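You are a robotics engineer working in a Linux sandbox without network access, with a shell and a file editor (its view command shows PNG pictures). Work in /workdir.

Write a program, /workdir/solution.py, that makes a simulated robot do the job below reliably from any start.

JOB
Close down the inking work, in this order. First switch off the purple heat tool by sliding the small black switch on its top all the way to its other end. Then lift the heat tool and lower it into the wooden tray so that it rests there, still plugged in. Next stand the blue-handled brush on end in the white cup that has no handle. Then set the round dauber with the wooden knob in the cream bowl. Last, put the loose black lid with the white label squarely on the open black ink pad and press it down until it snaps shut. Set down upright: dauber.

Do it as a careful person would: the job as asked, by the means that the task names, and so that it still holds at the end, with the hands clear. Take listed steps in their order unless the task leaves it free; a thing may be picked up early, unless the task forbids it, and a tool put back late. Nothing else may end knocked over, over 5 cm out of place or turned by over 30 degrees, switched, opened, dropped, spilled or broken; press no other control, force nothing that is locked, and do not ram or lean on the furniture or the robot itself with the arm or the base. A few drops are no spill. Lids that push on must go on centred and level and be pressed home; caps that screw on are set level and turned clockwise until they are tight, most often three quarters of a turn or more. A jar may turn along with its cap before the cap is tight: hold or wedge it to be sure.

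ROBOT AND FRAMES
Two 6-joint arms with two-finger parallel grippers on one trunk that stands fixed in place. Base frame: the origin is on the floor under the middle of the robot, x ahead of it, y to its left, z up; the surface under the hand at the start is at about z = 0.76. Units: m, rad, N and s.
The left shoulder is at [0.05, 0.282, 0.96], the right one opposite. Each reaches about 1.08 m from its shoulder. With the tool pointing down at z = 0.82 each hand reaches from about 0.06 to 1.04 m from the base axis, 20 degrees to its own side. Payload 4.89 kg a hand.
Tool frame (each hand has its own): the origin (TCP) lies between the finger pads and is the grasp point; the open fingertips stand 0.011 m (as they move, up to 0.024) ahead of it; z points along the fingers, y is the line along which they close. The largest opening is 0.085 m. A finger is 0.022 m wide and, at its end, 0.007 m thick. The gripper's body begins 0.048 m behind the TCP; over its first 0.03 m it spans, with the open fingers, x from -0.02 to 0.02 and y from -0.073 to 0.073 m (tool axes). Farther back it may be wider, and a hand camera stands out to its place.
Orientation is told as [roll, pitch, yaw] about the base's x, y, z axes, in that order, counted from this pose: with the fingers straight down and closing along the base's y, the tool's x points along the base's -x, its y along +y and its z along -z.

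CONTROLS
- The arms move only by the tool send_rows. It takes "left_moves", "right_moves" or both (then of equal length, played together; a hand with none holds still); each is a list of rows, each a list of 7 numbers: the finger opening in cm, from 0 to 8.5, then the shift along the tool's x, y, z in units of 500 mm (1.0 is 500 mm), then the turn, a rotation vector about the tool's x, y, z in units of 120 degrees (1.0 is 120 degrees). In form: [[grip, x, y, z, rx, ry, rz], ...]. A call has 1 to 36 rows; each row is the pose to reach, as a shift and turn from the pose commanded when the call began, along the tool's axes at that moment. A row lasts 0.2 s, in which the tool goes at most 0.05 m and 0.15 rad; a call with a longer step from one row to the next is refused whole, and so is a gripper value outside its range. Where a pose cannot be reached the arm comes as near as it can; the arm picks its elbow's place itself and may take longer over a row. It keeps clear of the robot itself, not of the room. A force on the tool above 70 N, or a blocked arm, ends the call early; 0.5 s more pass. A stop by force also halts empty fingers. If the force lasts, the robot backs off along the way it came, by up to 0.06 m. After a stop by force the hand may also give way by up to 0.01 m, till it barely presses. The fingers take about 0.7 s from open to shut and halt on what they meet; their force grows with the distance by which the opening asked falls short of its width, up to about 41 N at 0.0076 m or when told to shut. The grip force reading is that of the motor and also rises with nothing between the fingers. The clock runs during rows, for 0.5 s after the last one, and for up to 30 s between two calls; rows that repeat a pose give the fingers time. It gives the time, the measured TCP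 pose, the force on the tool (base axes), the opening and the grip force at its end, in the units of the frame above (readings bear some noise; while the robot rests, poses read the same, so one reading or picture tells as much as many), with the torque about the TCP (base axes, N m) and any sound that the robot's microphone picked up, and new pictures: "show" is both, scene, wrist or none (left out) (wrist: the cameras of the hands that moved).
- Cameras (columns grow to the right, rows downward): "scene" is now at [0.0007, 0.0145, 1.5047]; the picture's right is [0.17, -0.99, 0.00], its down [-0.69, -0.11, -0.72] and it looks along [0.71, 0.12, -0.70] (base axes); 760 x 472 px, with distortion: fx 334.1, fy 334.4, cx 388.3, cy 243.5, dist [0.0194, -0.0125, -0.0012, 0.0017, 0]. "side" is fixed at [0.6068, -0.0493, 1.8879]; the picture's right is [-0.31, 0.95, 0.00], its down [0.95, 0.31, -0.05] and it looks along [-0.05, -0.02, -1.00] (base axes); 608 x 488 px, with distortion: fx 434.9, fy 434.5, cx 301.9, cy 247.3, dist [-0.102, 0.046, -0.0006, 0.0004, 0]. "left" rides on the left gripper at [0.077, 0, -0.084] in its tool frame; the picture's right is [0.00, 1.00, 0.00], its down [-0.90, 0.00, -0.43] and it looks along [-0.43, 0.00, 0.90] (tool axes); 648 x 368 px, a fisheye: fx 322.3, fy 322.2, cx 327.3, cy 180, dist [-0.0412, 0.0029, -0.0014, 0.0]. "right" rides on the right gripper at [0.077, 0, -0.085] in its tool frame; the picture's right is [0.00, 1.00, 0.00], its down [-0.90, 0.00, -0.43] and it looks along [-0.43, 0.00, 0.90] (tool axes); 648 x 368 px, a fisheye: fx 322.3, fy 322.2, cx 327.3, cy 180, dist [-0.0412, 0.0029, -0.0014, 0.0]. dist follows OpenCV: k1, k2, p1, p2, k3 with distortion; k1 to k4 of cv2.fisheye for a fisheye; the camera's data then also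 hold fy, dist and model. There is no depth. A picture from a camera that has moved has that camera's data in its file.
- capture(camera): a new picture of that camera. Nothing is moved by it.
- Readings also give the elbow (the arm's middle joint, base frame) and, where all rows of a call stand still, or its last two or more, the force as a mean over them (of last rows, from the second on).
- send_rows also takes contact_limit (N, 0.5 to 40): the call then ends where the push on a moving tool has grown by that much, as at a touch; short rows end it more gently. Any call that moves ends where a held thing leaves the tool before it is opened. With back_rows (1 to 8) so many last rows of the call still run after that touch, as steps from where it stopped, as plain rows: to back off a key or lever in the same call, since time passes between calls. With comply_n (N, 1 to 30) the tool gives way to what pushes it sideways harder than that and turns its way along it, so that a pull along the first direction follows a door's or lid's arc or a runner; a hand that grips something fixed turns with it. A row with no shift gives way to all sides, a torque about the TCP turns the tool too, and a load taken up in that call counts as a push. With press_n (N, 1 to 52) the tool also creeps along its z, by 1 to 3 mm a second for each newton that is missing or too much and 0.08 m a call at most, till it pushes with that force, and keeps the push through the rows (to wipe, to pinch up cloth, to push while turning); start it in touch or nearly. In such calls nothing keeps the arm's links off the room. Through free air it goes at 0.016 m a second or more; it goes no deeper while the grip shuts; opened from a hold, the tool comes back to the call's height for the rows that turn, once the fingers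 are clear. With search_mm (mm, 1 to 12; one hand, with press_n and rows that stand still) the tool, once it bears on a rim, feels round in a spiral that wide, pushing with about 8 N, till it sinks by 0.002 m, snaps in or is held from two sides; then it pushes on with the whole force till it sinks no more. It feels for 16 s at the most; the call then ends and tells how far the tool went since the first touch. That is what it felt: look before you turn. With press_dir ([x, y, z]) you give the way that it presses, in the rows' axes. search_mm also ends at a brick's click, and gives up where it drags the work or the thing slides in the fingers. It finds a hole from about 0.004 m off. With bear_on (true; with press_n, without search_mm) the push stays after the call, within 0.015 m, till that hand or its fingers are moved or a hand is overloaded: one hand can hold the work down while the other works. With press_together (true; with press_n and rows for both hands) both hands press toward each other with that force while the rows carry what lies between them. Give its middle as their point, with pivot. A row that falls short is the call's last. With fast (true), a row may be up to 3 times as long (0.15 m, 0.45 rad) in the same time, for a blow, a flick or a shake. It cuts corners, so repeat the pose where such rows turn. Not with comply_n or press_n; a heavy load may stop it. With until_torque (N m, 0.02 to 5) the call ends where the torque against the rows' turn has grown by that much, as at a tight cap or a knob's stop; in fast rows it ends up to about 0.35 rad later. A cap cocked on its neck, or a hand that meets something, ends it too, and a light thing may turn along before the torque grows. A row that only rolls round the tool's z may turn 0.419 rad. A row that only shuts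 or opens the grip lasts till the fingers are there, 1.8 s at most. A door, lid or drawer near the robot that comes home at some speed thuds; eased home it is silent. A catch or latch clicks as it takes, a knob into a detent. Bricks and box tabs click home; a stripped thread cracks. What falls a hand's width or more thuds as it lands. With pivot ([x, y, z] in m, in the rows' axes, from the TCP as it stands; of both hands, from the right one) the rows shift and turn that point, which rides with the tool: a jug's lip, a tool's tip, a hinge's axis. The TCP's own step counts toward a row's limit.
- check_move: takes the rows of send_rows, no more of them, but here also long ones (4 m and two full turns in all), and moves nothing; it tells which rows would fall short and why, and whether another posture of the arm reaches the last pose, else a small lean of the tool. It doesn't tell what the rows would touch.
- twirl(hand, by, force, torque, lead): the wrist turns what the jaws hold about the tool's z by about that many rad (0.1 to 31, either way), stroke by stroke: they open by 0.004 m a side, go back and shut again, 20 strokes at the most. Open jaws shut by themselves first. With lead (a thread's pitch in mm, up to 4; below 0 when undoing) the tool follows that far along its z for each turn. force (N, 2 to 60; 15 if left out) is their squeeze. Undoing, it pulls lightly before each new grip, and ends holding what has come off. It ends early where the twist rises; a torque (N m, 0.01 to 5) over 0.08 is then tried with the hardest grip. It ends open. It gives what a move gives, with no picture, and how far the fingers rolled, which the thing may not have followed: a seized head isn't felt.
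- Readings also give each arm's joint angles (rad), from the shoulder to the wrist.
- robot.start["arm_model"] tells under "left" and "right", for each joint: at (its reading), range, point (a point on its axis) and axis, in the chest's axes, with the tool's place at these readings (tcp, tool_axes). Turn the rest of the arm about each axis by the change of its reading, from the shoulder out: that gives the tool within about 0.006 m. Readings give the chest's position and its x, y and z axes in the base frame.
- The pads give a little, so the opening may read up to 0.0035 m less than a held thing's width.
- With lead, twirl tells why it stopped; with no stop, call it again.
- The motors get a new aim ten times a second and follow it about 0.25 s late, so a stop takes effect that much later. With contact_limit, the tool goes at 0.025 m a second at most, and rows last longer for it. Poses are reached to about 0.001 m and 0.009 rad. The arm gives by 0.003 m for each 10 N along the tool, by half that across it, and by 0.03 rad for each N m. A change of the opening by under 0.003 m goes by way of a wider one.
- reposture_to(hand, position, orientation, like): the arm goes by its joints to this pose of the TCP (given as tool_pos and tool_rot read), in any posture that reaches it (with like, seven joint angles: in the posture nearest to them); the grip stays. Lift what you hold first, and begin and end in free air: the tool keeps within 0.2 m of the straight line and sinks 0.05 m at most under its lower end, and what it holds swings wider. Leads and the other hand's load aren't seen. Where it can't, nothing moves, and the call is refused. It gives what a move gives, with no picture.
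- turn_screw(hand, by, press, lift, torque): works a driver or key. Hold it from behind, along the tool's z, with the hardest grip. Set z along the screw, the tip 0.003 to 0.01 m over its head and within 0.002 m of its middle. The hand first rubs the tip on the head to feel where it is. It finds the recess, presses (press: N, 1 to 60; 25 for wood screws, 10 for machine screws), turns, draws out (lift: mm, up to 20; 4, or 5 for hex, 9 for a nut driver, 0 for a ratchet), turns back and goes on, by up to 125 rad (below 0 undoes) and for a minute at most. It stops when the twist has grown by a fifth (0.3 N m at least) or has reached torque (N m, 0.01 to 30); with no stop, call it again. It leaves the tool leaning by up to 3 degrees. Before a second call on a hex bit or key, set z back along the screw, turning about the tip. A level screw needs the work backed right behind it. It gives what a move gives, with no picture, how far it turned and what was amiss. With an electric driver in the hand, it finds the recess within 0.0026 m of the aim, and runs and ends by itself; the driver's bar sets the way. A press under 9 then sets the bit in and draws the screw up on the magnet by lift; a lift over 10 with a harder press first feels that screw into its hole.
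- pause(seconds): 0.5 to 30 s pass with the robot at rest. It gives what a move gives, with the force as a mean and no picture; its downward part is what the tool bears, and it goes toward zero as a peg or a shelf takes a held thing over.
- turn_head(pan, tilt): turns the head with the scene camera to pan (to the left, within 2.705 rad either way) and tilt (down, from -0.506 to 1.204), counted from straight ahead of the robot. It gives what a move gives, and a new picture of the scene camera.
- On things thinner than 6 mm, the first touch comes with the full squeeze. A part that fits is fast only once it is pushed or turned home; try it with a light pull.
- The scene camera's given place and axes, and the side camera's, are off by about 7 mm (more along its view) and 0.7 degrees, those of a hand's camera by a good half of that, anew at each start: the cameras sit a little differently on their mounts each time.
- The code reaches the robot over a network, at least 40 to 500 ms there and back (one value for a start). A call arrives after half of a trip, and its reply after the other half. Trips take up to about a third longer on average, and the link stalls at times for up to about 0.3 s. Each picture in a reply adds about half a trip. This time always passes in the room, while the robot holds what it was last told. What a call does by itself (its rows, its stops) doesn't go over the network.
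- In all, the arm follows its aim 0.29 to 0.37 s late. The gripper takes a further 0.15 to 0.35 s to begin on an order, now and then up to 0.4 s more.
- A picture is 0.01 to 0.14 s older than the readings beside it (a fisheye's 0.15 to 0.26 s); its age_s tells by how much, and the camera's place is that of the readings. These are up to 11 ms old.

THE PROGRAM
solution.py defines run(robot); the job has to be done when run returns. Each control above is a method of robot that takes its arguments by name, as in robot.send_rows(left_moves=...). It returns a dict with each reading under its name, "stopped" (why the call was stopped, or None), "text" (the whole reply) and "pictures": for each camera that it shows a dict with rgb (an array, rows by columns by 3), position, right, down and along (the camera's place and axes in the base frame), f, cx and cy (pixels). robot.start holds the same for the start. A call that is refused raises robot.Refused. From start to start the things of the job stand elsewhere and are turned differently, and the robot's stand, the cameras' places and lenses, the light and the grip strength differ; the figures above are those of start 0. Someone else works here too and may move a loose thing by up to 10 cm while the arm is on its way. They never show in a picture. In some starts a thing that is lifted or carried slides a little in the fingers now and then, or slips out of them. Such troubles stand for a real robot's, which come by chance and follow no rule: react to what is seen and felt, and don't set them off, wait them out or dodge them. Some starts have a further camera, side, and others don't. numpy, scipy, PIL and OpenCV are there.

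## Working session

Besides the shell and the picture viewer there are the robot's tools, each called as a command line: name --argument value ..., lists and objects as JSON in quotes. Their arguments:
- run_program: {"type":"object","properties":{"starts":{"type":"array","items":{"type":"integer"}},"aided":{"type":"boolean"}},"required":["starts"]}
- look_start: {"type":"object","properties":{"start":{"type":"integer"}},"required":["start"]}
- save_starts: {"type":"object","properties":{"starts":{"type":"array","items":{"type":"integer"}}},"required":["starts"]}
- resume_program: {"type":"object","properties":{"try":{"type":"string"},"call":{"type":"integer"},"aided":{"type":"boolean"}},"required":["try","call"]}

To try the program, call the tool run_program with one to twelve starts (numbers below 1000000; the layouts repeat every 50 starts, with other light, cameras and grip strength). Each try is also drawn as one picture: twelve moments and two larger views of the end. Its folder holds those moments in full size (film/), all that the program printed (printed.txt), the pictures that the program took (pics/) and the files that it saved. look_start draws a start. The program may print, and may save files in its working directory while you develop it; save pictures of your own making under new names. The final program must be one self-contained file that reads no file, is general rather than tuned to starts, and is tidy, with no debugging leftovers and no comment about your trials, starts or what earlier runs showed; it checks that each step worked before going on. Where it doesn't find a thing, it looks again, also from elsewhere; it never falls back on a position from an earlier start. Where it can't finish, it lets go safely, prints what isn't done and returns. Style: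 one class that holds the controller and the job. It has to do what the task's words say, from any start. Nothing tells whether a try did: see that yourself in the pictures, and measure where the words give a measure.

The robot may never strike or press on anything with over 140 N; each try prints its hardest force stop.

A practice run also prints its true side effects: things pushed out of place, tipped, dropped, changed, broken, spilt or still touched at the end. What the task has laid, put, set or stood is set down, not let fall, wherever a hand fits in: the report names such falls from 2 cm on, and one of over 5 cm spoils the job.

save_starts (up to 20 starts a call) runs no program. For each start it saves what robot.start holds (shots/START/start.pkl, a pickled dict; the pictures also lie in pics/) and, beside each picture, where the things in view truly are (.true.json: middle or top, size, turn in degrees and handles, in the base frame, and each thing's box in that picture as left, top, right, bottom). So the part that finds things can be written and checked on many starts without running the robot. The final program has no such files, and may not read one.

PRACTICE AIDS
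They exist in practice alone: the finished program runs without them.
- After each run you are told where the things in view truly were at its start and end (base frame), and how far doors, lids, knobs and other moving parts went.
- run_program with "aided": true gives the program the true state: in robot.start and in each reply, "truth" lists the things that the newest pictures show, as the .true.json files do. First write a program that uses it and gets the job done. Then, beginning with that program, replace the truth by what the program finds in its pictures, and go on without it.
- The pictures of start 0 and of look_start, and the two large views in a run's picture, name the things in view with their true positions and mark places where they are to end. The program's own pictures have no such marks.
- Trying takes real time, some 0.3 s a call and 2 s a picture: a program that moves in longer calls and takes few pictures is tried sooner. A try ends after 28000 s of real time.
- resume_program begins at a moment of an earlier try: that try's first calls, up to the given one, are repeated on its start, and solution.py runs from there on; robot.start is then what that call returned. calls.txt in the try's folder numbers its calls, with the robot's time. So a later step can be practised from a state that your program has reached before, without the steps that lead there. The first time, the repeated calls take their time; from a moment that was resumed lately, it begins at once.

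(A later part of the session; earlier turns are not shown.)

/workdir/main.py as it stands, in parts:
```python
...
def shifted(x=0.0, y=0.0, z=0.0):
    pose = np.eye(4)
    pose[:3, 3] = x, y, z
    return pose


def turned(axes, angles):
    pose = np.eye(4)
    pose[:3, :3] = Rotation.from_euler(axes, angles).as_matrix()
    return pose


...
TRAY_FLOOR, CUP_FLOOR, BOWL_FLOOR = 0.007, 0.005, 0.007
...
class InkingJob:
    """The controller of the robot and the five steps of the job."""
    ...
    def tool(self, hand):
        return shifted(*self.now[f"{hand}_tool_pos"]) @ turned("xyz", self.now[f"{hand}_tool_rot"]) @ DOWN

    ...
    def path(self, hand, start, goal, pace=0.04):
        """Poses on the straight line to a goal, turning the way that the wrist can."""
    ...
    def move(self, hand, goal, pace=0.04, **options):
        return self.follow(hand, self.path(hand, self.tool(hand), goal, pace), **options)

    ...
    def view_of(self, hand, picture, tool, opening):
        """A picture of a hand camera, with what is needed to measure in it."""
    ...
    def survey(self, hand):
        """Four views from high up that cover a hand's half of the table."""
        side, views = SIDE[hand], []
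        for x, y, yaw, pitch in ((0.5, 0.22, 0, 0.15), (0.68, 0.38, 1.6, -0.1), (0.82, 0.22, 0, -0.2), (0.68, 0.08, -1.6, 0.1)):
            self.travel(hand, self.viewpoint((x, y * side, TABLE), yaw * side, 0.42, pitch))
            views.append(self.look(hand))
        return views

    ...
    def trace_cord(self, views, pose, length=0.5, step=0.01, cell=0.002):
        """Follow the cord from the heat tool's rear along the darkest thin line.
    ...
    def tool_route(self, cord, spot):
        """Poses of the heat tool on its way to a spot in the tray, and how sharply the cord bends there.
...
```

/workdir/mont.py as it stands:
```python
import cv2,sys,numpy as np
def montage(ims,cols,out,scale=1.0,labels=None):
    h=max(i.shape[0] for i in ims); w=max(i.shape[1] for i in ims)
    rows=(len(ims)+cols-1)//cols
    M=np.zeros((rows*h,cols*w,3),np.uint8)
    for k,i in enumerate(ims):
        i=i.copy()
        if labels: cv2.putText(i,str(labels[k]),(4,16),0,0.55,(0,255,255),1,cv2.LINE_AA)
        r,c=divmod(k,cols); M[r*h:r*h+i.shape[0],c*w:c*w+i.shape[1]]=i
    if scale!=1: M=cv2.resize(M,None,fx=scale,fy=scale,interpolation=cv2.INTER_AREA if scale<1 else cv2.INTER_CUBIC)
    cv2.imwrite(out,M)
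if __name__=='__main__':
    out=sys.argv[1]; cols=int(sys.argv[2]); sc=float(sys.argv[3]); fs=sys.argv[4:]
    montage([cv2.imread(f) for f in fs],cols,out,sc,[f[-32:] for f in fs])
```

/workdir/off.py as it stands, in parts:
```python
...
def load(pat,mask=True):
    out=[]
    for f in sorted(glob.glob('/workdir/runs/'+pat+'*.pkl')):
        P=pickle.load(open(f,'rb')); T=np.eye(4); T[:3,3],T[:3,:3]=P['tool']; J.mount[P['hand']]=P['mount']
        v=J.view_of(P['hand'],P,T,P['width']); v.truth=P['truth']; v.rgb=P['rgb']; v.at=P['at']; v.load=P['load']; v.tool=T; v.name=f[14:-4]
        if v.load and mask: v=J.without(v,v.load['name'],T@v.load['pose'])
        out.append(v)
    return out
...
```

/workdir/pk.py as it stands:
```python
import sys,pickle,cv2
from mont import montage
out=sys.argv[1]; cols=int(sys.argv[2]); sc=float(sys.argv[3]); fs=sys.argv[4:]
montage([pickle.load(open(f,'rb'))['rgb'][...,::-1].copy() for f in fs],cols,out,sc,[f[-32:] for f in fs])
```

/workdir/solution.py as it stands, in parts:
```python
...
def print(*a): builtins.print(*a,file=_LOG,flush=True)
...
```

View /workdir/v/a.png

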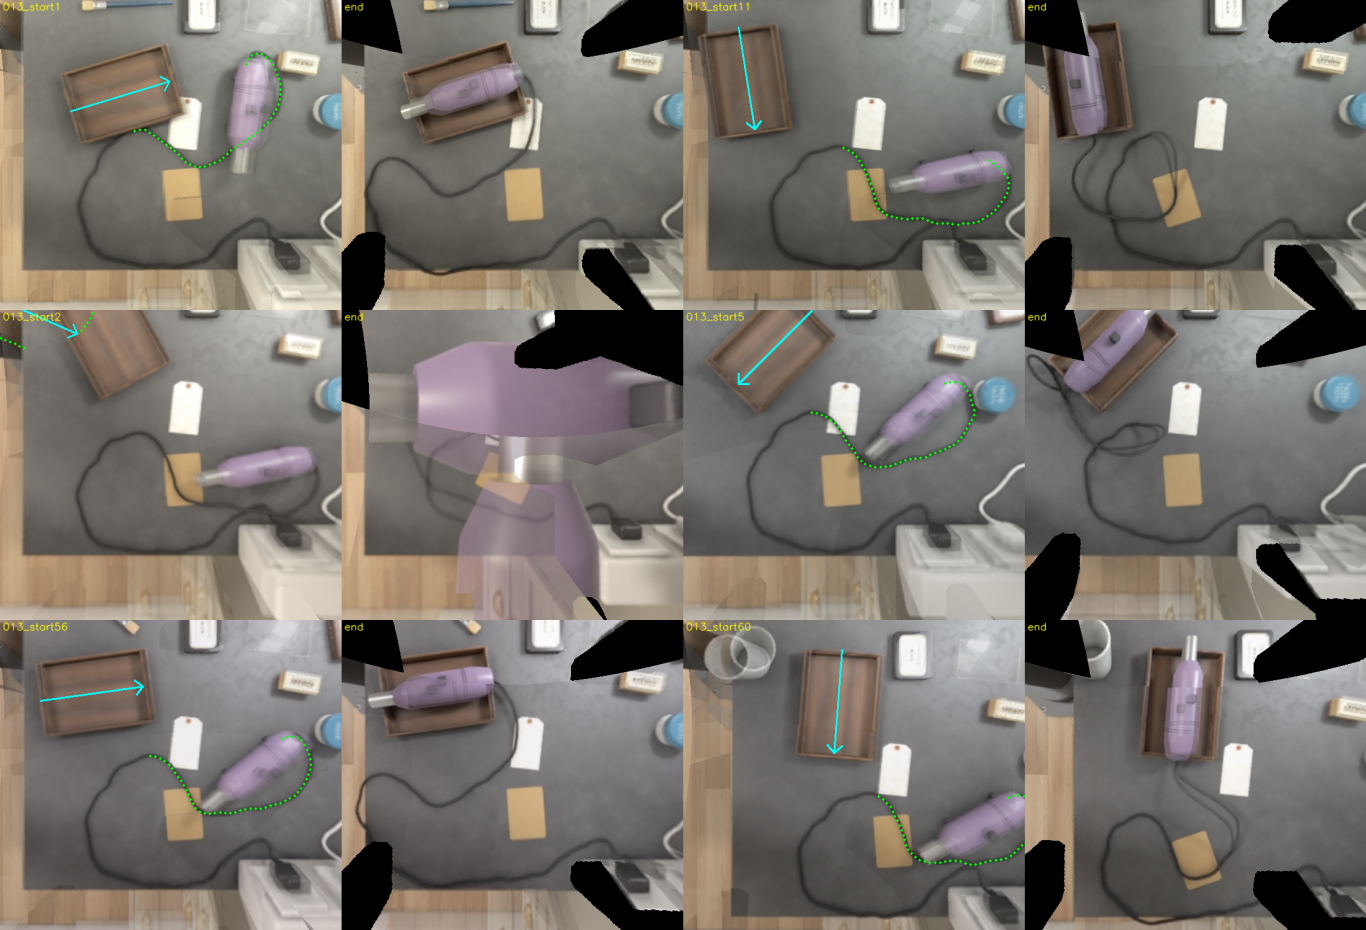

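```bash
cd /workdir && grep -v "load heat\|MOVED kraft\|MOVED white" runs/013_start2/log.txt | sed -n 17,62p | cut -c1-150; cd runs/013_start2; python3 ../../pk.py ../../v/a.png 3 0.75 23_*.pkl 24_*.pkl 25_*.pkl 26_*.pkl 27_*.pkl 28_*.pkl ../013_start11/23_*.pkl ../013_start1/24_*.pkl ../013_start60/24_*.pkl
```

```text
   16 c59 safely-is_switched_off track heat tool True 0.78 err [-0.7  1.2  0. ] 0.6 tilt 0
   16 c59 safely-is_switched_off best switch 1.0 
   switch at 14.8 -0.0
RESULT switch_off True
STEP stow_tool call 59 t 147.9
   cord [ -11. -109. -200. -189. -235. -235.]
   21 c74 stow_tool-approach track heat tool True 0.89 err [-0.9  0.9  0. ] 0.6 tilt 0
   22 c77 pick-descend track heat tool True 0.84 err [-0.1  1.   0. ] 0.4 tilt 0
   23 c80 pick-descend track heat tool True 0.79 err [0.4 1.  0. ] 0.1 tilt 0
   24 c89 confirm-glance track tray False 0.16 err [1.6 1.1 0.5] 1.6 tilt 0
   27 c98 seek-look_at find tray False 0.13 
   31 c110 seek-survey find tray True 0.53 err [-242.4  172.4    6.2] -33.0 tilt 0
   MOVED tray for finished cards [0.545, -0.072, 0.772] -61.0 -> [0.442, -0.078, 0.772] -35.0 0
   32 c113 confirm-glance track tray False 0.06 err [-139.8  179.4    6.2] -58.8 tilt 0
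   MOVED tray for finished cards [0.442, -0.078, 0.772] -35.0 -> [0.394, -0.029, 0.772] -23.0 0
   35 c122 seek-look_at find tray False 0.23 
   39 c134 seek-survey find tray False 0.48 
   heard: thud
   MOVED ink pad lid [0.72, 0.01, 0.766] -90.0 -> [0.76, 0.004, 0.766] -74.0 0
   43 c147 seek-survey find tray True 0.6 err [-0.6  1.4  0.5] -1.5 tilt 0
   44 c151 confirm-glance track tray True 0.66 err [ 1.3 -0.3  0.5] -0.6 tilt 0
   45 c155 stow_tool-set_down track tray True 0.79 err [ 1.3 -0.1  0.5] -0.4 tilt 0
   touch -7.2 False
   46 c161 is_in_tray-look_at track heat tool False 0.12 err [-256.7   53.3    7. ] -105.9 tilt 0
   cord [ 34. 165. 160. 240. 309. 337.]
   51 c176 stow_tool-approach track heat tool False 0.12 err [-249.5   52.1    7. ] -107.6 tilt 0
   54 c185 seek-look_at find heat tool False 0.16 
   58 c197 seek-survey find heat tool True 0.87 err [1.1 0.3 0. ] -0.7 tilt 0
   59 c200 stow_tool-approach track heat tool True 0.86 err [ 0.6 -1.2  0. ] -0.3 tilt 0
   60 c203 pick-descend track heat tool True 0.8 err [ 0.5 -1.1  0. ] -0.2 tilt 0
   61 c206 pick-descend track heat tool True 0.64 err [0.3 0.1 0. ] 0.1 tilt 0
   MOVED ink pad lid [0.76, 0.004, 0.766] -74.0 -> [0.748, -0.065, 0.766] -72.0 0
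   MOVED tray for finished cards [0.394, -0.029, 0.772] -23.0 -> [0.278, -0.037, 0.544] -84.0 88
   MOVED tray for finished cards [0.278, -0.037, 0.544] -84.0 -> [0.304, -0.151, 0.013] -135.0 180
   62 c213 confirm-glance track tray False 0.05 err [ 90.4 119.6 760.5] -68.1 tilt 180
   65 c223 seek-look_at find tray False 0.32 
   69 c235 seek-survey find tray True 0.64 err [  2.8 -38.3 770.1] 43.4 tilt 180
   70 c238 confirm-glance track tray False 0.35 err [-13.6 -36.2 770.1] 45.5 tilt 180
   73 c247 seek-look_at find tray False 0.33 
   77 c259 seek-survey find tray True 0.64 err [  2.7 -37.7 770. ] 43.7 tilt 180
   78 c262 confirm-glance track tray False 0.15 err [ 11.3 -32.5 770. ] 43.3 tilt 180
   81 c271 seek-look_at find tray False 0.34 
   85 c283 seek-survey find tray True 0.6 err [  0.4 252.5 768.3] 42.2 tilt 180
Trouble: the tray does not stay in its place.
   MOVED rinsing cup [0.411, 0.199, 0.8] -81.0 -> [0.401, 0.199, 0.8] -72.0 0
   86 c286 confirm-glance track tray False 0.46 err [-13.8 266.  768.3] 45.6 tilt 180
```

View /workdir/v/a.png

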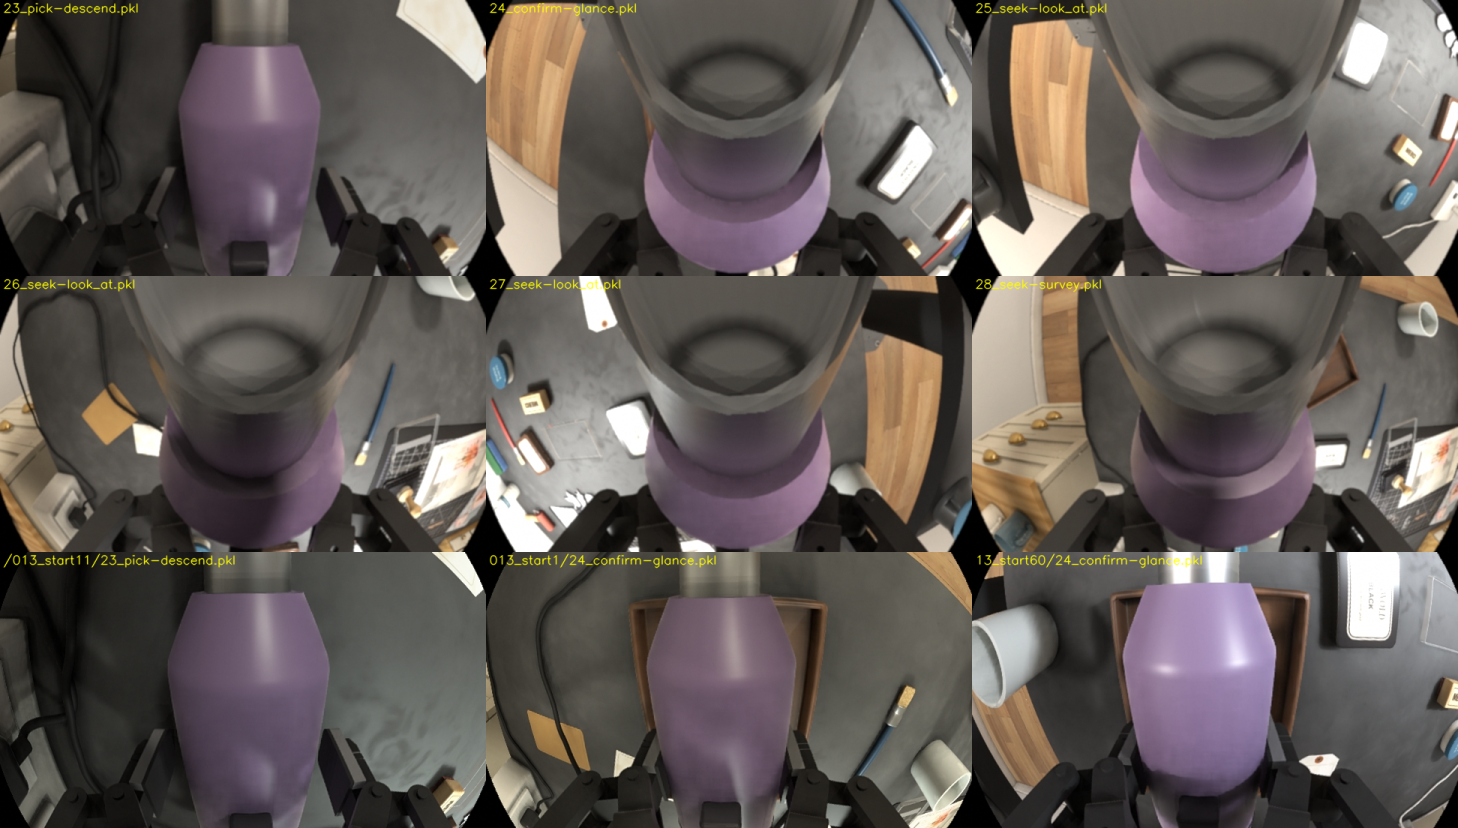

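```bash
cd /workdir && sed -n 79,90p runs/013_start2/calls.txt | cut -c1-220; cat > exp1.py <<'E'

import pickle,glob
def run(robot):
    P=pickle.load(open(glob.glob('/workdir/runs/013_start2/23_*.pkl')[0],'rb'))
    j=InkingJob(robot); j.mount['right']=P['mount']; j.at=P['at']; j.opening['right']=0; h='right'
    import sys; sys.path.insert(0,'/workdir')
    vs=[]
    for f in sorted(glob.glob('/workdir/runs/013_start2/*stow_tool-survey.pkl'))[:4]:
        Q=pickle.load(open(f,'rb')); T=np.eye(4); T[:3,3],T[:3,:3]=Q['tool']; vs.append(j.view_of(h,Q,T,Q['width']))
    cord=j.trace_cord(vs,j.at['heat tool']); grip=inv(j.at['heat tool'])@j.tool(h)
    spots=[turned("z",flip)@shifted(-0.008,0,TRAY_FLOOR+0.03) for flip in (0,np.pi)]
    route=min([j.tool_route(cord,s) for s in spots],key=lambda r:r[1])[0]
    L=open('log.txt','w')
    for k,p in enumerate(route):
        j.move(h,p@grip,0.02); print(k,j.now['right_tool_pos'],j.now['right_wrist_force'],j.now['right_ft_torque'],j.now['right_gripper_width'],file=L)
        if k in (0,2,4,6,8,11): pickle.dump(robot.capture(camera='scene')['pictures']['scene'],open(f'{k:02d}_s.pkl','wb'))
E
cat main.py exp1.py > solution.py
```

```text
79 190.5 s send_rows
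80 190.9 s capture
81 192.3 s send_rows
82 193.5 s send_rows
83 194.8 s send_rows
84 197.2 s send_rows
85 205.6 s send_rows
86 208.3 s send_rows
87 210.2 s send_rows
88 211.7 s send_rows
89 212.2 s capture
90 215.0 s send_rows
```

resume_program --try "013_start2" --call 84

```text
start 2: the program ran to its end; ended at 222 s after 20 calls; force stops 0; side effects: heat tool is still touched; picture: runs/014_start2/film.png
truly, at the start (base frame, m): heat tool switch middle [0.805, -0.321, 0.82], slid to 0.012 (shut 0.0, open 0.012); heat tool middle [0.804, -0.322, 0.788], turned 11.0 degrees; tray for finished cards middle [0.545, -0.072, 0.772], turned -61.0 degrees; wash brush middle [0.649, 0.126, 0.765], turned 172.0 degrees; rinsing cup middle [0.411, 0.199, 0.8], turned -81.0 degrees; ink dauber middle [0.81, 0.241, 0.814], turned -90.0 degrees; dye bowl middle [0.603, 0.537, 0.782], turned -87.0 degrees; black ink pad middle [0.81, 0.241, 0.771], turned -74.0 degrees; kraft backing card middle [0.685, -0.35, 0.76], turned -86.0 degrees; white tag middle [0.69, -0.21, 0.76], turned -96.0 degrees; heat tool cord middle [0.695, -0.389, 0.768]; heat tool plug middle [0.845, -0.423, 0.835], turned 180.0 degrees; ink pad lid middle [0.72, 0.01, 0.766], turned -90.0 degrees; square acrylic block middle [0.702, 0.228, 0.77], turned -77.0 degrees; task lamp plug middle [0.955, -0.423, 0.835], turned 180.0 degrees; long lettering stamp middle [0.702, 0.228, 0.764], turned 103.0 degrees
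truly, at the end (base frame, m): heat tool switch middle [0.553, -0.092, 0.923], slid to -0.0 (shut 0.0, open 0.012); heat tool middle [0.542, -0.066, 0.904], turned -59.0 degrees; tray for finished cards middle [0.545, -0.072, 0.772], turned -61.0 degrees; wash brush middle [0.649, 0.126, 0.765], turned 172.0 degrees; rinsing cup middle [0.411, 0.199, 0.8], turned -81.0 degrees; ink dauber middle [0.81, 0.241, 0.814], turned -90.0 degrees; dye bowl middle [0.603, 0.537, 0.782], turned -87.0 degrees; black ink pad middle [0.81, 0.241, 0.771], turned -74.0 degrees; ink pad lid middle [0.72, 0.01, 0.766], turned -90.0 degrees; white tag middle [0.688, -0.203, 0.76], turned -101.0 degrees; kraft backing card middle [0.548, -0.287, 0.76], turned -64.0 degrees; heat tool cord middle [0.56, -0.346, 0.77]; long acrylic block middle [0.87, 0.0, 0.765], turned -6.0 degrees; square acrylic block middle [0.702, 0.228, 0.77], turned -77.0 degrees; long lettering stamp middle [0.702, 0.228, 0.764], turned 103.0 degrees; wooden stamp middle [0.9, -0.095, 0.772], turned -10.0 degrees
truly, parts that move: heat tool switch slides from 0 (shut) to 12 (open) mm: 12 at the start, -0 to 12 on the way, -0 at the end
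```

```bash
cd /workdir && d=$(ls -d runs/014*); cat $d/log.txt; python3 - <<E
import pickle,glob,cv2
from mont import montage
fs=sorted(glob.glob('$d/*_s.pkl'))
montage([cv2.resize(pickle.load(open(f,'rb'))['rgb'][60:400,400:760,::-1].copy(),None,fx=1.4,fy=1.4) for f in fs],3,'v/a.png',1,fs)
E
```

```text
0 [0.8157, -0.3184, 0.8454] [-0.5, 0.9, -2.6] [-0.01, 0.02, 0.0] 0.0503
1 [0.832, -0.3138, 0.8651] [-0.5, -0.4, -3.2] [0.02, 0.04, -0.01] 0.0503
2 [0.8529, -0.3262, 0.8809] [-0.1, -0.4, -2.6] [0.0, 0.06, 0.0] 0.0503
3 [0.8555, -0.3465, 0.9003] [0.0, 1.9, -1.7] [0.03, -0.05, 0.15] 0.0503
4 [0.8502, -0.3559, 0.917] [0.5, 2.5, -1.7] [0.08, -0.12, 0.18] 0.0503
5 [0.8342, -0.3693, 0.9332] [0.4, 0.9, -3.5] [0.13, 0.04, 0.15] 0.0503
6 [0.8115, -0.3774, 0.9527] [0.8, 1.6, -2.9] [0.05, 0.02, 0.11] 0.0503
7 [0.7977, -0.3742, 0.9698] [1.1, 0.5, -3.0] [0.12, 0.1, 0.1] 0.0503
8 [0.7739, -0.3613, 0.9873] [1.2, 0.8, -4.7] [0.15, 0.1, 0.11] 0.0503
9 [0.7535, -0.3418, 1.0039] [0.8, 0.3, -4.2] [0.14, 0.07, 0.08] 0.0503
10 [0.7391, -0.3389, 1.0232] [3.0, 0.2, -6.2] [0.22, -0.05, 0.17] 0.0503
11 [0.7175, -0.3297, 1.0428] [0.7, -0.3, -2.0] [-0.01, -0.06, -0.01] 0.0503
12 [0.6933, -0.3202, 1.0577] [0.1, 1.0, -2.7] [0.0, 0.0, 0.02] 0.0503
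13 [0.5466, -0.0745, 0.8919] [0.5, 0.6, -2.2] [-0.04, -0.04, 0.05] 0.0503
```

View /workdir/v/a.png

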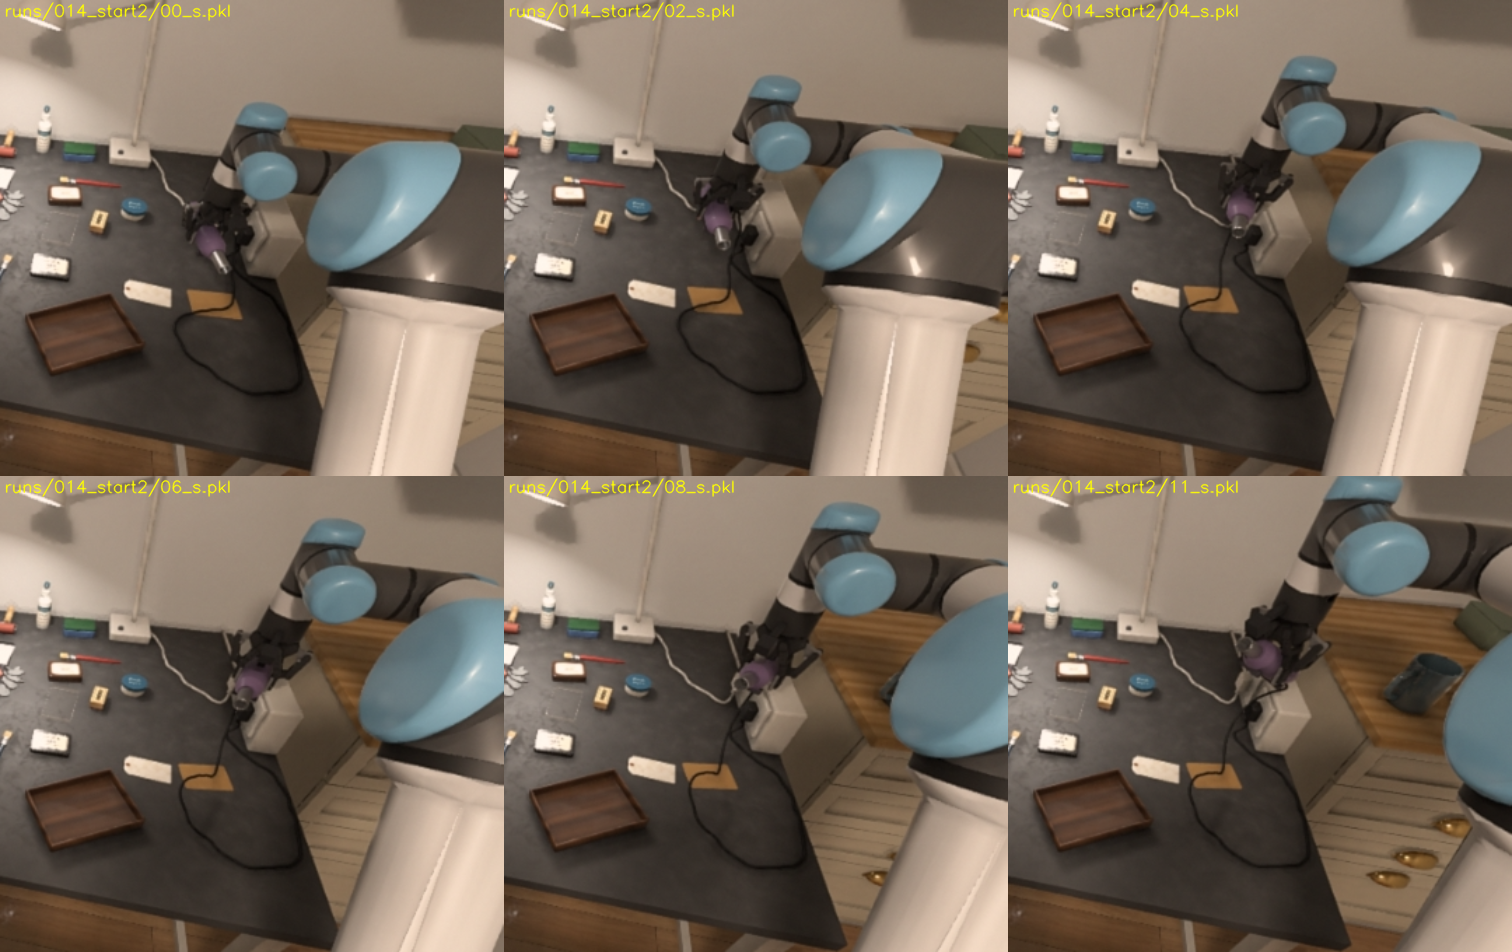

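```bash
cd /workdir && wc -l main.py && sed -n 1,330p main.py
```

```text
1015 main.py
"""Close down the inking work: heat tool, brush, dauber and ink pad lid.

Poses are 4 x 4 matrices in the base frame. Each thing is modelled as a few convex
parts and is found by laying their outlines on the colour edges in the pictures of
the hand cameras. A step that goes wrong raises RuntimeError and is begun again from
what the cameras then show.
"""
from itertools import combinations, product
from types import SimpleNamespace

import cv2
import numpy as np
from numpy.linalg import inv, norm
from scipy.ndimage import map_coordinates
from scipy.optimize import least_squares
from scipy.spatial.distance import cdist
from scipy.spatial.transform import Rotation


def shifted(x=0.0, y=0.0, z=0.0):
    pose = np.eye(4)
    pose[:3, 3] = x, y, z
    return pose


def turned(axes, angles):
    pose = np.eye(4)
    pose[:3, :3] = Rotation.from_euler(axes, angles).as_matrix()
    return pose


def nudged(step):
    """The pose made of a shift and a rotation vector."""
    pose = shifted(*step[:3])
    pose[:3, :3] = Rotation.from_rotvec(step[3:]).as_matrix()
    return pose


def raised(pose, height):
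    return shifted(z=height) @ pose


def placed(pose, points):
    return np.asarray(points) @ pose[:3, :3].T + pose[:3, 3]


def apart(one, other):
    """The level distance between two poses."""
    return norm((one - other)[:2, 3])


def yaw_of(pose):
    return np.arctan2(pose[1, 0], pose[0, 0])


def wrap(angle):
    return (angle + np.pi) % (2 * np.pi) - np.pi


def unit(vectors):
    return vectors / (norm(vectors, axis=-1, keepdims=True) + 1e-12)


def lathe(axis, *profile):
    """Points on a round body, from pairs of place along the axis and radius."""
    angles = np.linspace(0, 2 * np.pi, 32, endpoint=False)
    points = [(at, r * np.cos(a), r * np.sin(a)) for at, r in profile for a in angles]
    return np.roll(points, "xyz".index(axis), axis=1)


def block(length, width, levels, corner=0.001, middle=0.0):
    """Points on a box with rounded upright corners."""
    angles = np.linspace(0, np.pi / 2, 5)
    return np.array([(middle + sx * (length / 2 - corner * (1 - np.cos(a))),
                      sy * (width / 2 - corner * (1 - np.sin(a))), z)
                     for sx, sy, a, z in product((1, -1), (1, -1), angles, levels)])


def cloud(bodies, spacing=0.008):
    """Points spread evenly over convex bodies."""
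    points = np.vstack([np.linspace(body, np.roll(body, len(body) // part, axis=0), 16).reshape(-1, 3)
                        for body in bodies for part in (2, 4, 8)])
    return points[np.unique(np.round(points / spacing), axis=0, return_index=True)[1]]


def thing(parts, period, stances, level=0.0, sign=None):
    """The model of a thing.

    parts: points and tone of each convex part. period: the turn after which it looks
    the same, 0 if it is round. stances: the poses over the table in which it can rest.
    sign, level: the part to search for (the first, if left out) and the height of its
    outline seen from above.
    """
    return SimpleNamespace(parts=parts, period=period, stances=stances, level=level,
                           sign=sign or parts[0], cloud=cloud([points for points, _ in parts]))


TABLE = 0.76
CLUTTER = TABLE + 0.045
DOWN = np.diag([-1.0, 1.0, -1.0, 1.0])
SIDE = {"left": 1, "right": -1}
WIDE = 0.085
LENS = np.array([0.077, 0.0, -0.084])

# How far a fit may shift a thing along x, y, z and turn it about them.
FLAT = (0.02, 0.02, 0, 0, 0, 0.2)
FREE = (0.008, 0.008, 0.008, 0.1, 0.1, 0.1)
GRIPPED = (0.005, 0.001, 0.008, 0.03, 0.1, 0.03)

# A tone weighs log red, green and blue so that a part exceeds what is around it.
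PALE = (0.5, 0.5, 0.5)
DARK = (-1.0, -1.0, -1.0)
PURPLE = (3.0, -6.0, 3.0)
NOT_PURPLE = (-2.0, 2.0, -2.0)
BLUE = (-2.5, 0.0, 2.5)
BROWN = (2.0, 0.0, -2.0)
BEECH = (2.5, 0.0, -2.0)
LABEL = (2.5, 0.0, -1.7)
BLACK = (-3.0, 0.0, 1.0)
PLAIN = (1.0, 1.0, 1.0)  # An even patch that ends at the first edge, light or dark.

TRAY_FLOOR, CUP_FLOOR, BOWL_FLOOR = 0.007, 0.005, 0.007
PAD_TOP, LID_SHUT = 0.017, 0.0085
SWITCH_ON, SWITCH_OFF, SWITCH_TOP = 0.001, 0.013, 0.0355
BRUSH_END = 0.0875
PEEL = (0.03, 0.85, 1.0, -1.9)

THINGS = {
    "heat tool": thing(
        [(lathe("x", (-0.056, 0.017), (-0.037, 0.0254), (0.073, 0.0263), (0.101, 0.0197)), PURPLE),
         (lathe("x", (-0.102, 0.0125), (-0.06, 0.0125)), PALE)],
        2 * np.pi, [shifted(z=0.03)]),
    "switch": thing([(block(0.0133, 0.0133, (0.024, 0.0335), 0.002), NOT_PURPLE)], np.pi, []),
    "tray": thing([(block(0.2005, 0.141, (0.004, 0.0225), 0.003), BROWN)], np.pi, [shifted()], 0.0225),
    "brush": thing(
        [(lathe("x", (-0.041, 0.005), (0.0, 0.0053), (0.05, 0.0043), (0.086, 0.0026)), BLUE),
         (block(0.021, 0.019, (-0.001, 0.003), 0.003, -0.0775), BEECH)],
        2 * np.pi, [shifted(z=0.005)]),
    "cup": thing([(lathe("z", (0.002, 0.0335), (0.08, 0.0362)), PALE)], 0, [shifted()], 0.08),
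    "bowl": thing(
        [(lathe("z", (0.0, 0.028), (0.007, 0.036), (0.02, 0.0465), (0.042, 0.0523)), PALE)],
        0, [shifted()], 0.042),
    "dauber": thing(
        [(lathe("z", (0.04, 0.0075), (0.057, 0.0136), (0.066, 0.0095)), BEECH),
         (lathe("z", (0.009, 0.0177), (0.013, 0.0177), (0.022, 0.007)), BEECH),
         (lathe("z", (0.02, 0.007), (0.042, 0.0075)), BEECH)],
        0, [shifted(z=PAD_TOP + 0.002), shifted(z=0.001), shifted(z=0.019) @ turned("y", 1.65)], 0.057),
    "lid": thing(
        [(block(0.0768, 0.0509, (0.012,), 0.0095), LABEL),
         (block(0.0915, 0.0685, (0.0, 0.0115), 0.007), BLACK)],
        np.pi, [shifted(), shifted(z=PAD_TOP)], 0.012),
    "pad": thing([(block(0.0765, 0.0537, (0.0165,), 0.004), PLAIN)], np.pi, [shifted(z=0.002)], 0.012,
                 sign=(block(0.092, 0.069, (0.0, 0.012), 0.007), DARK)),
}


class InkingJob:
    """The controller of the robot and the five steps of the job."""

    def __init__(self, robot):
        self.robot = robot
        self.now = robot.start
        self.opening = {hand: WIDE for hand in SIDE}
        self.mount = {hand: np.eye(4) for hand in SIDE}
        self.heard = ""
        self.at = {}
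        self.load = None
        self.blocked = []
        self.strictness = dict.fromkeys(THINGS, 1.0)

    # -------------------------------------------------------------- motion

    def tool(self, hand):
        return shifted(*self.now[f"{hand}_tool_pos"]) @ turned("xyz", self.now[f"{hand}_tool_rot"]) @ DOWN

    def width(self, hand):
        return self.now[f"{hand}_gripper_width"]

    @staticmethod
    def posture(hand, pose):
        """Angles of the shoulder and the three wrist joints, and the stretch of the arm."""
        wrist = placed(pose, (0, 0, -0.242)) - (0.06, 0.42 * SIDE[hand], 0.96)
        radius = max(norm(wrist[:2]), 0.14)
        swing = np.arctan2(wrist[1], wrist[0]) + SIDE[hand] * np.arcsin(0.134 / radius)
        angles = Rotation.from_matrix((turned("z", -swing) @ pose @ DOWN)[:3, :3]).as_euler("YXZ")
        stretch = np.hypot(np.sqrt(radius ** 2 - 0.134 ** 2) - 0.1 * np.cos(angles[0]),
                           wrist[2] + 0.1 * np.sin(angles[0]))
        return np.array([swing, *angles]), stretch

    def reaches(self, hand, pose):
        (_, pitch, roll, spin), stretch = self.posture(hand, pose)
        return 0.22 < stretch < 0.8 and -1.3 < pitch < 0.7 and abs(roll) < 1.1 and abs(spin) < 2.85

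    def path(self, hand, start, goal, pace=0.04):
        """Poses on the straight line to a goal, turning the way that the wrist can."""
        first, last = (self.posture(hand, pose)[0] for pose in (start, goal))
        swing, pitch, roll, spin = last - first
        turn = norm([pitch, roll, abs(swing + spin) + abs(swing) / 2])
        count = int(max(norm((goal - start)[:3, 3]) / pace, turn / 0.11)) + 1
        places = np.linspace(start[:3, 3], goal[:3, 3], count + 1)[1:]
        angles = np.linspace(first, last, count + 1)[1:]
        return [shifted(*place) @ turned("z", angle[0]) @ turned("YXZ", angle[1:]) @ DOWN
                for place, angle in zip(places, angles)]

    def follow(self, hand, poses, **options):
        """Send a hand through poses; tell whether a touch stopped it."""
        for first in range(0, len(poses), 36):
            chunk, here = poses[first:first + 36], inv(self.tool(hand))
            rows = [[self.opening[hand] * 100, *(step[:3, 3] / 0.5).tolist(),
                     *(Rotation.from_matrix(step[:3, :3]).as_rotvec(degrees=True) / 120).tolist()]
                    for step in here @ chunk]
            self.now = self.robot.send_rows(**{f"{hand}_moves": rows}, **options)
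            self.heard += "".join(line for line in self.now["text"].splitlines() if "heard" in line)
            lost = "left the tool" in (self.now["stopped"] or "")
            if self.load and self.load.hand == hand and (lost or self.width(hand) < self.load.width / 2):
                name = self.load.name
                self.at[name] = shifted(*self.tool(hand)[:2, 3], TABLE) @ THINGS[name].stances[0]
                self.load = None
                raise RuntimeError(f"the {name} slipped out of the fingers")
            if self.now["stopped"]:
                if not options:
                    raise RuntimeError(self.now["stopped"])
                return True
            if not options and norm((self.tool(hand) - chunk[-1])[:3, 3]) > 0.02:
                raise RuntimeError(f"the {hand} arm fell short")
        return False

    def move(self, hand, goal, pace=0.04, **options):
        return self.follow(hand, self.path(hand, self.tool(hand), goal, pace), **options)

    def rise(self, hand, height, pace=0.04):
        self.move(hand, raised(self.tool(hand), height), pace)

    def settle(self, hand, goal):
        """Work off what is left of the arm's error."""
        for _ in range(3):
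            if norm((self.tool(hand) - goal)[:3, 3]) > 0.0005:
                self.move(hand, goal)

    def lower(self, hand, goal):
        """Go to a goal through what should be free air."""
        if self.move(hand, goal, 0.01, contact_limit=5) and self.tool(hand)[2, 3] > goal[2, 3] + 0.003:
            self.blocked.append(self.tool(hand))
            raise RuntimeError("something is in the way")

    def touch_down(self, hand, goal, force, depth=0.006, pace=0.0015):
        """Feel down past a goal; give the height over it of the touch."""
        self.move(hand, raised(goal, -depth), pace, contact_limit=force)
        return self.tool(hand)[2, 3] - goal[2, 3]

    def jaws(self, hand, opening):
        self.opening[hand] = opening
        self.follow(hand, [self.tool(hand)])

    def park(self, hand):
        self.travel(hand, shifted(0.36, 0.48 * SIDE[hand], 1.08) @ DOWN, WIDE)

    # ----------------------------------------------------------- clearance

    @staticmethod
    def fingertip(opening):
        """How far the fingertips stand ahead of the TCP."""
        return np.sqrt(0.057 ** 2 - (opening / 2 - 0.005) ** 2) - 0.0325

    def fingers(self, opening):
        """Corners of the two pads and of the links behind them, in the tool frame."""
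        half, tip = opening / 2, self.fingertip(opening)
        pad = list(product((-0.011, 0.011), (half, half + 0.008), (tip - 0.04, tip)))
        link = [*product((-0.016, 0.016), (half + 0.002, half + 0.028), (tip - 0.035,)),
                *product((-0.02, 0.02), (0.003, 0.04 + half * 0.8), (-0.055,))]
        return [np.multiply(part, (1, side, 1)) for part in (pad, link) for side in (1, -1)]

    def bulk(self, opening):
        """Points on the fingers, the gripper's body and the camera, in the tool frame."""
        return cloud([*self.fingers(opening), block(0.04, 0.11, (-0.08, -0.05)),
                      lathe("z", (-0.2, 0.045), (-0.08, 0.04)), block(0.06, 0.045, (-0.11, -0.07), middle=0.07)])

    def room(self, points, without=None, most=0.06):
        """The gap between points and the known things, taken as solid down to the table."""
        clouds = [placed(pose, THINGS[name].cloud) for name, pose in self.at.items()
                  if name != without and not (self.load and name == self.load.name)]
        gap = most
        for others in clouds:
            near = points[((points > others.min(axis=0) - (most, most, 1)) & (points < others.max(axis=0) + most)).all(axis=1)]
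            if len(near):
                gap = min(gap, np.maximum(cdist(near[:, :2], others[:, :2]), near[:, 2:] - others[:, 2]).min())
        return gap

    def travel(self, hand, goal, opening=None):
        """Go up, across and down to a goal, no higher than the things on the way call for."""
        body = self.bulk(max(self.width(hand), opening or 0))
        if self.load and self.load.hand == hand:
            body = np.vstack([body, placed(self.load.pose, THINGS[self.load.name].cloud)])
        here = self.tool(hand)
        for level in np.arange(min(here[2, 3], goal[2, 3]), 1.2, 0.015):
            start, end = (raised(pose, max(level - pose[2, 3], 0)) for pose in (here, goal))
            across = self.path(hand, start, end, 0.025)
            if all(points[:, 2].min() > CLUTTER and self.room(points) > 0.018
                   for points in (placed(pose, body) for pose in (start, *across))):
                break
        if start[2, 3] > here[2, 3] + 0.002:
            self.move(hand, start, 0.025)
        if opening is not None:
            self.opening[hand] = opening
        self.follow(hand, self.path(hand, self.tool(hand), end, 0.025 if self.load else 0.04) + self.path(hand, end, goal, 0.025))

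    def choose(self, hand, options, opening, without=None, enough=0.02):
        """Of pairs of a tool pose and a cost, the index of the best with room round it."""
        body, merits = self.bulk(opening), []
        for pose, cost in options:
            usable = self.reaches(hand, pose) and self.reaches(hand, raised(pose, 0.1))
            room = self.room(placed(pose, body), without, enough) if usable else -np.inf
            cost += 0.02 * sum(np.exp(-apart(pose, other) / 0.01 - norm((pose - other)[:3, :3])) for other in self.blocked)
            merits.append(room - cost - 0.001 * abs(self.posture(hand, pose)[0][3]))
        if max(merits, default=-np.inf) == -np.inf:
            raise RuntimeError(f"it is out of the {hand} hand's reach")
        return int(np.argmax(merits))

    # ------------------------------------------------------------- cameras

    def view_of(self, hand, picture, tool, opening):
        """A picture of a hand camera, with what is needed to measure in it."""
        given = np.eye(4)
        given[:3] = np.transpose([picture[key] for key in ("right", "down", "along", "position")])
        view = SimpleNamespace(
            given=given, camera=given @ self.mount[hand], dist=picture["dist"],
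            colour=np.log(picture["rgb"].astype(np.float32) + 12),
            focus=np.array([picture["f"], picture["fy"]]), middle=np.array([picture["cx"], picture["cy"]]))
        rows, columns = np.indices(view.colour.shape[:2])
        view.clear = np.uint8(np.hypot(columns - view.middle[0], rows - view.middle[1]) < 325)
```

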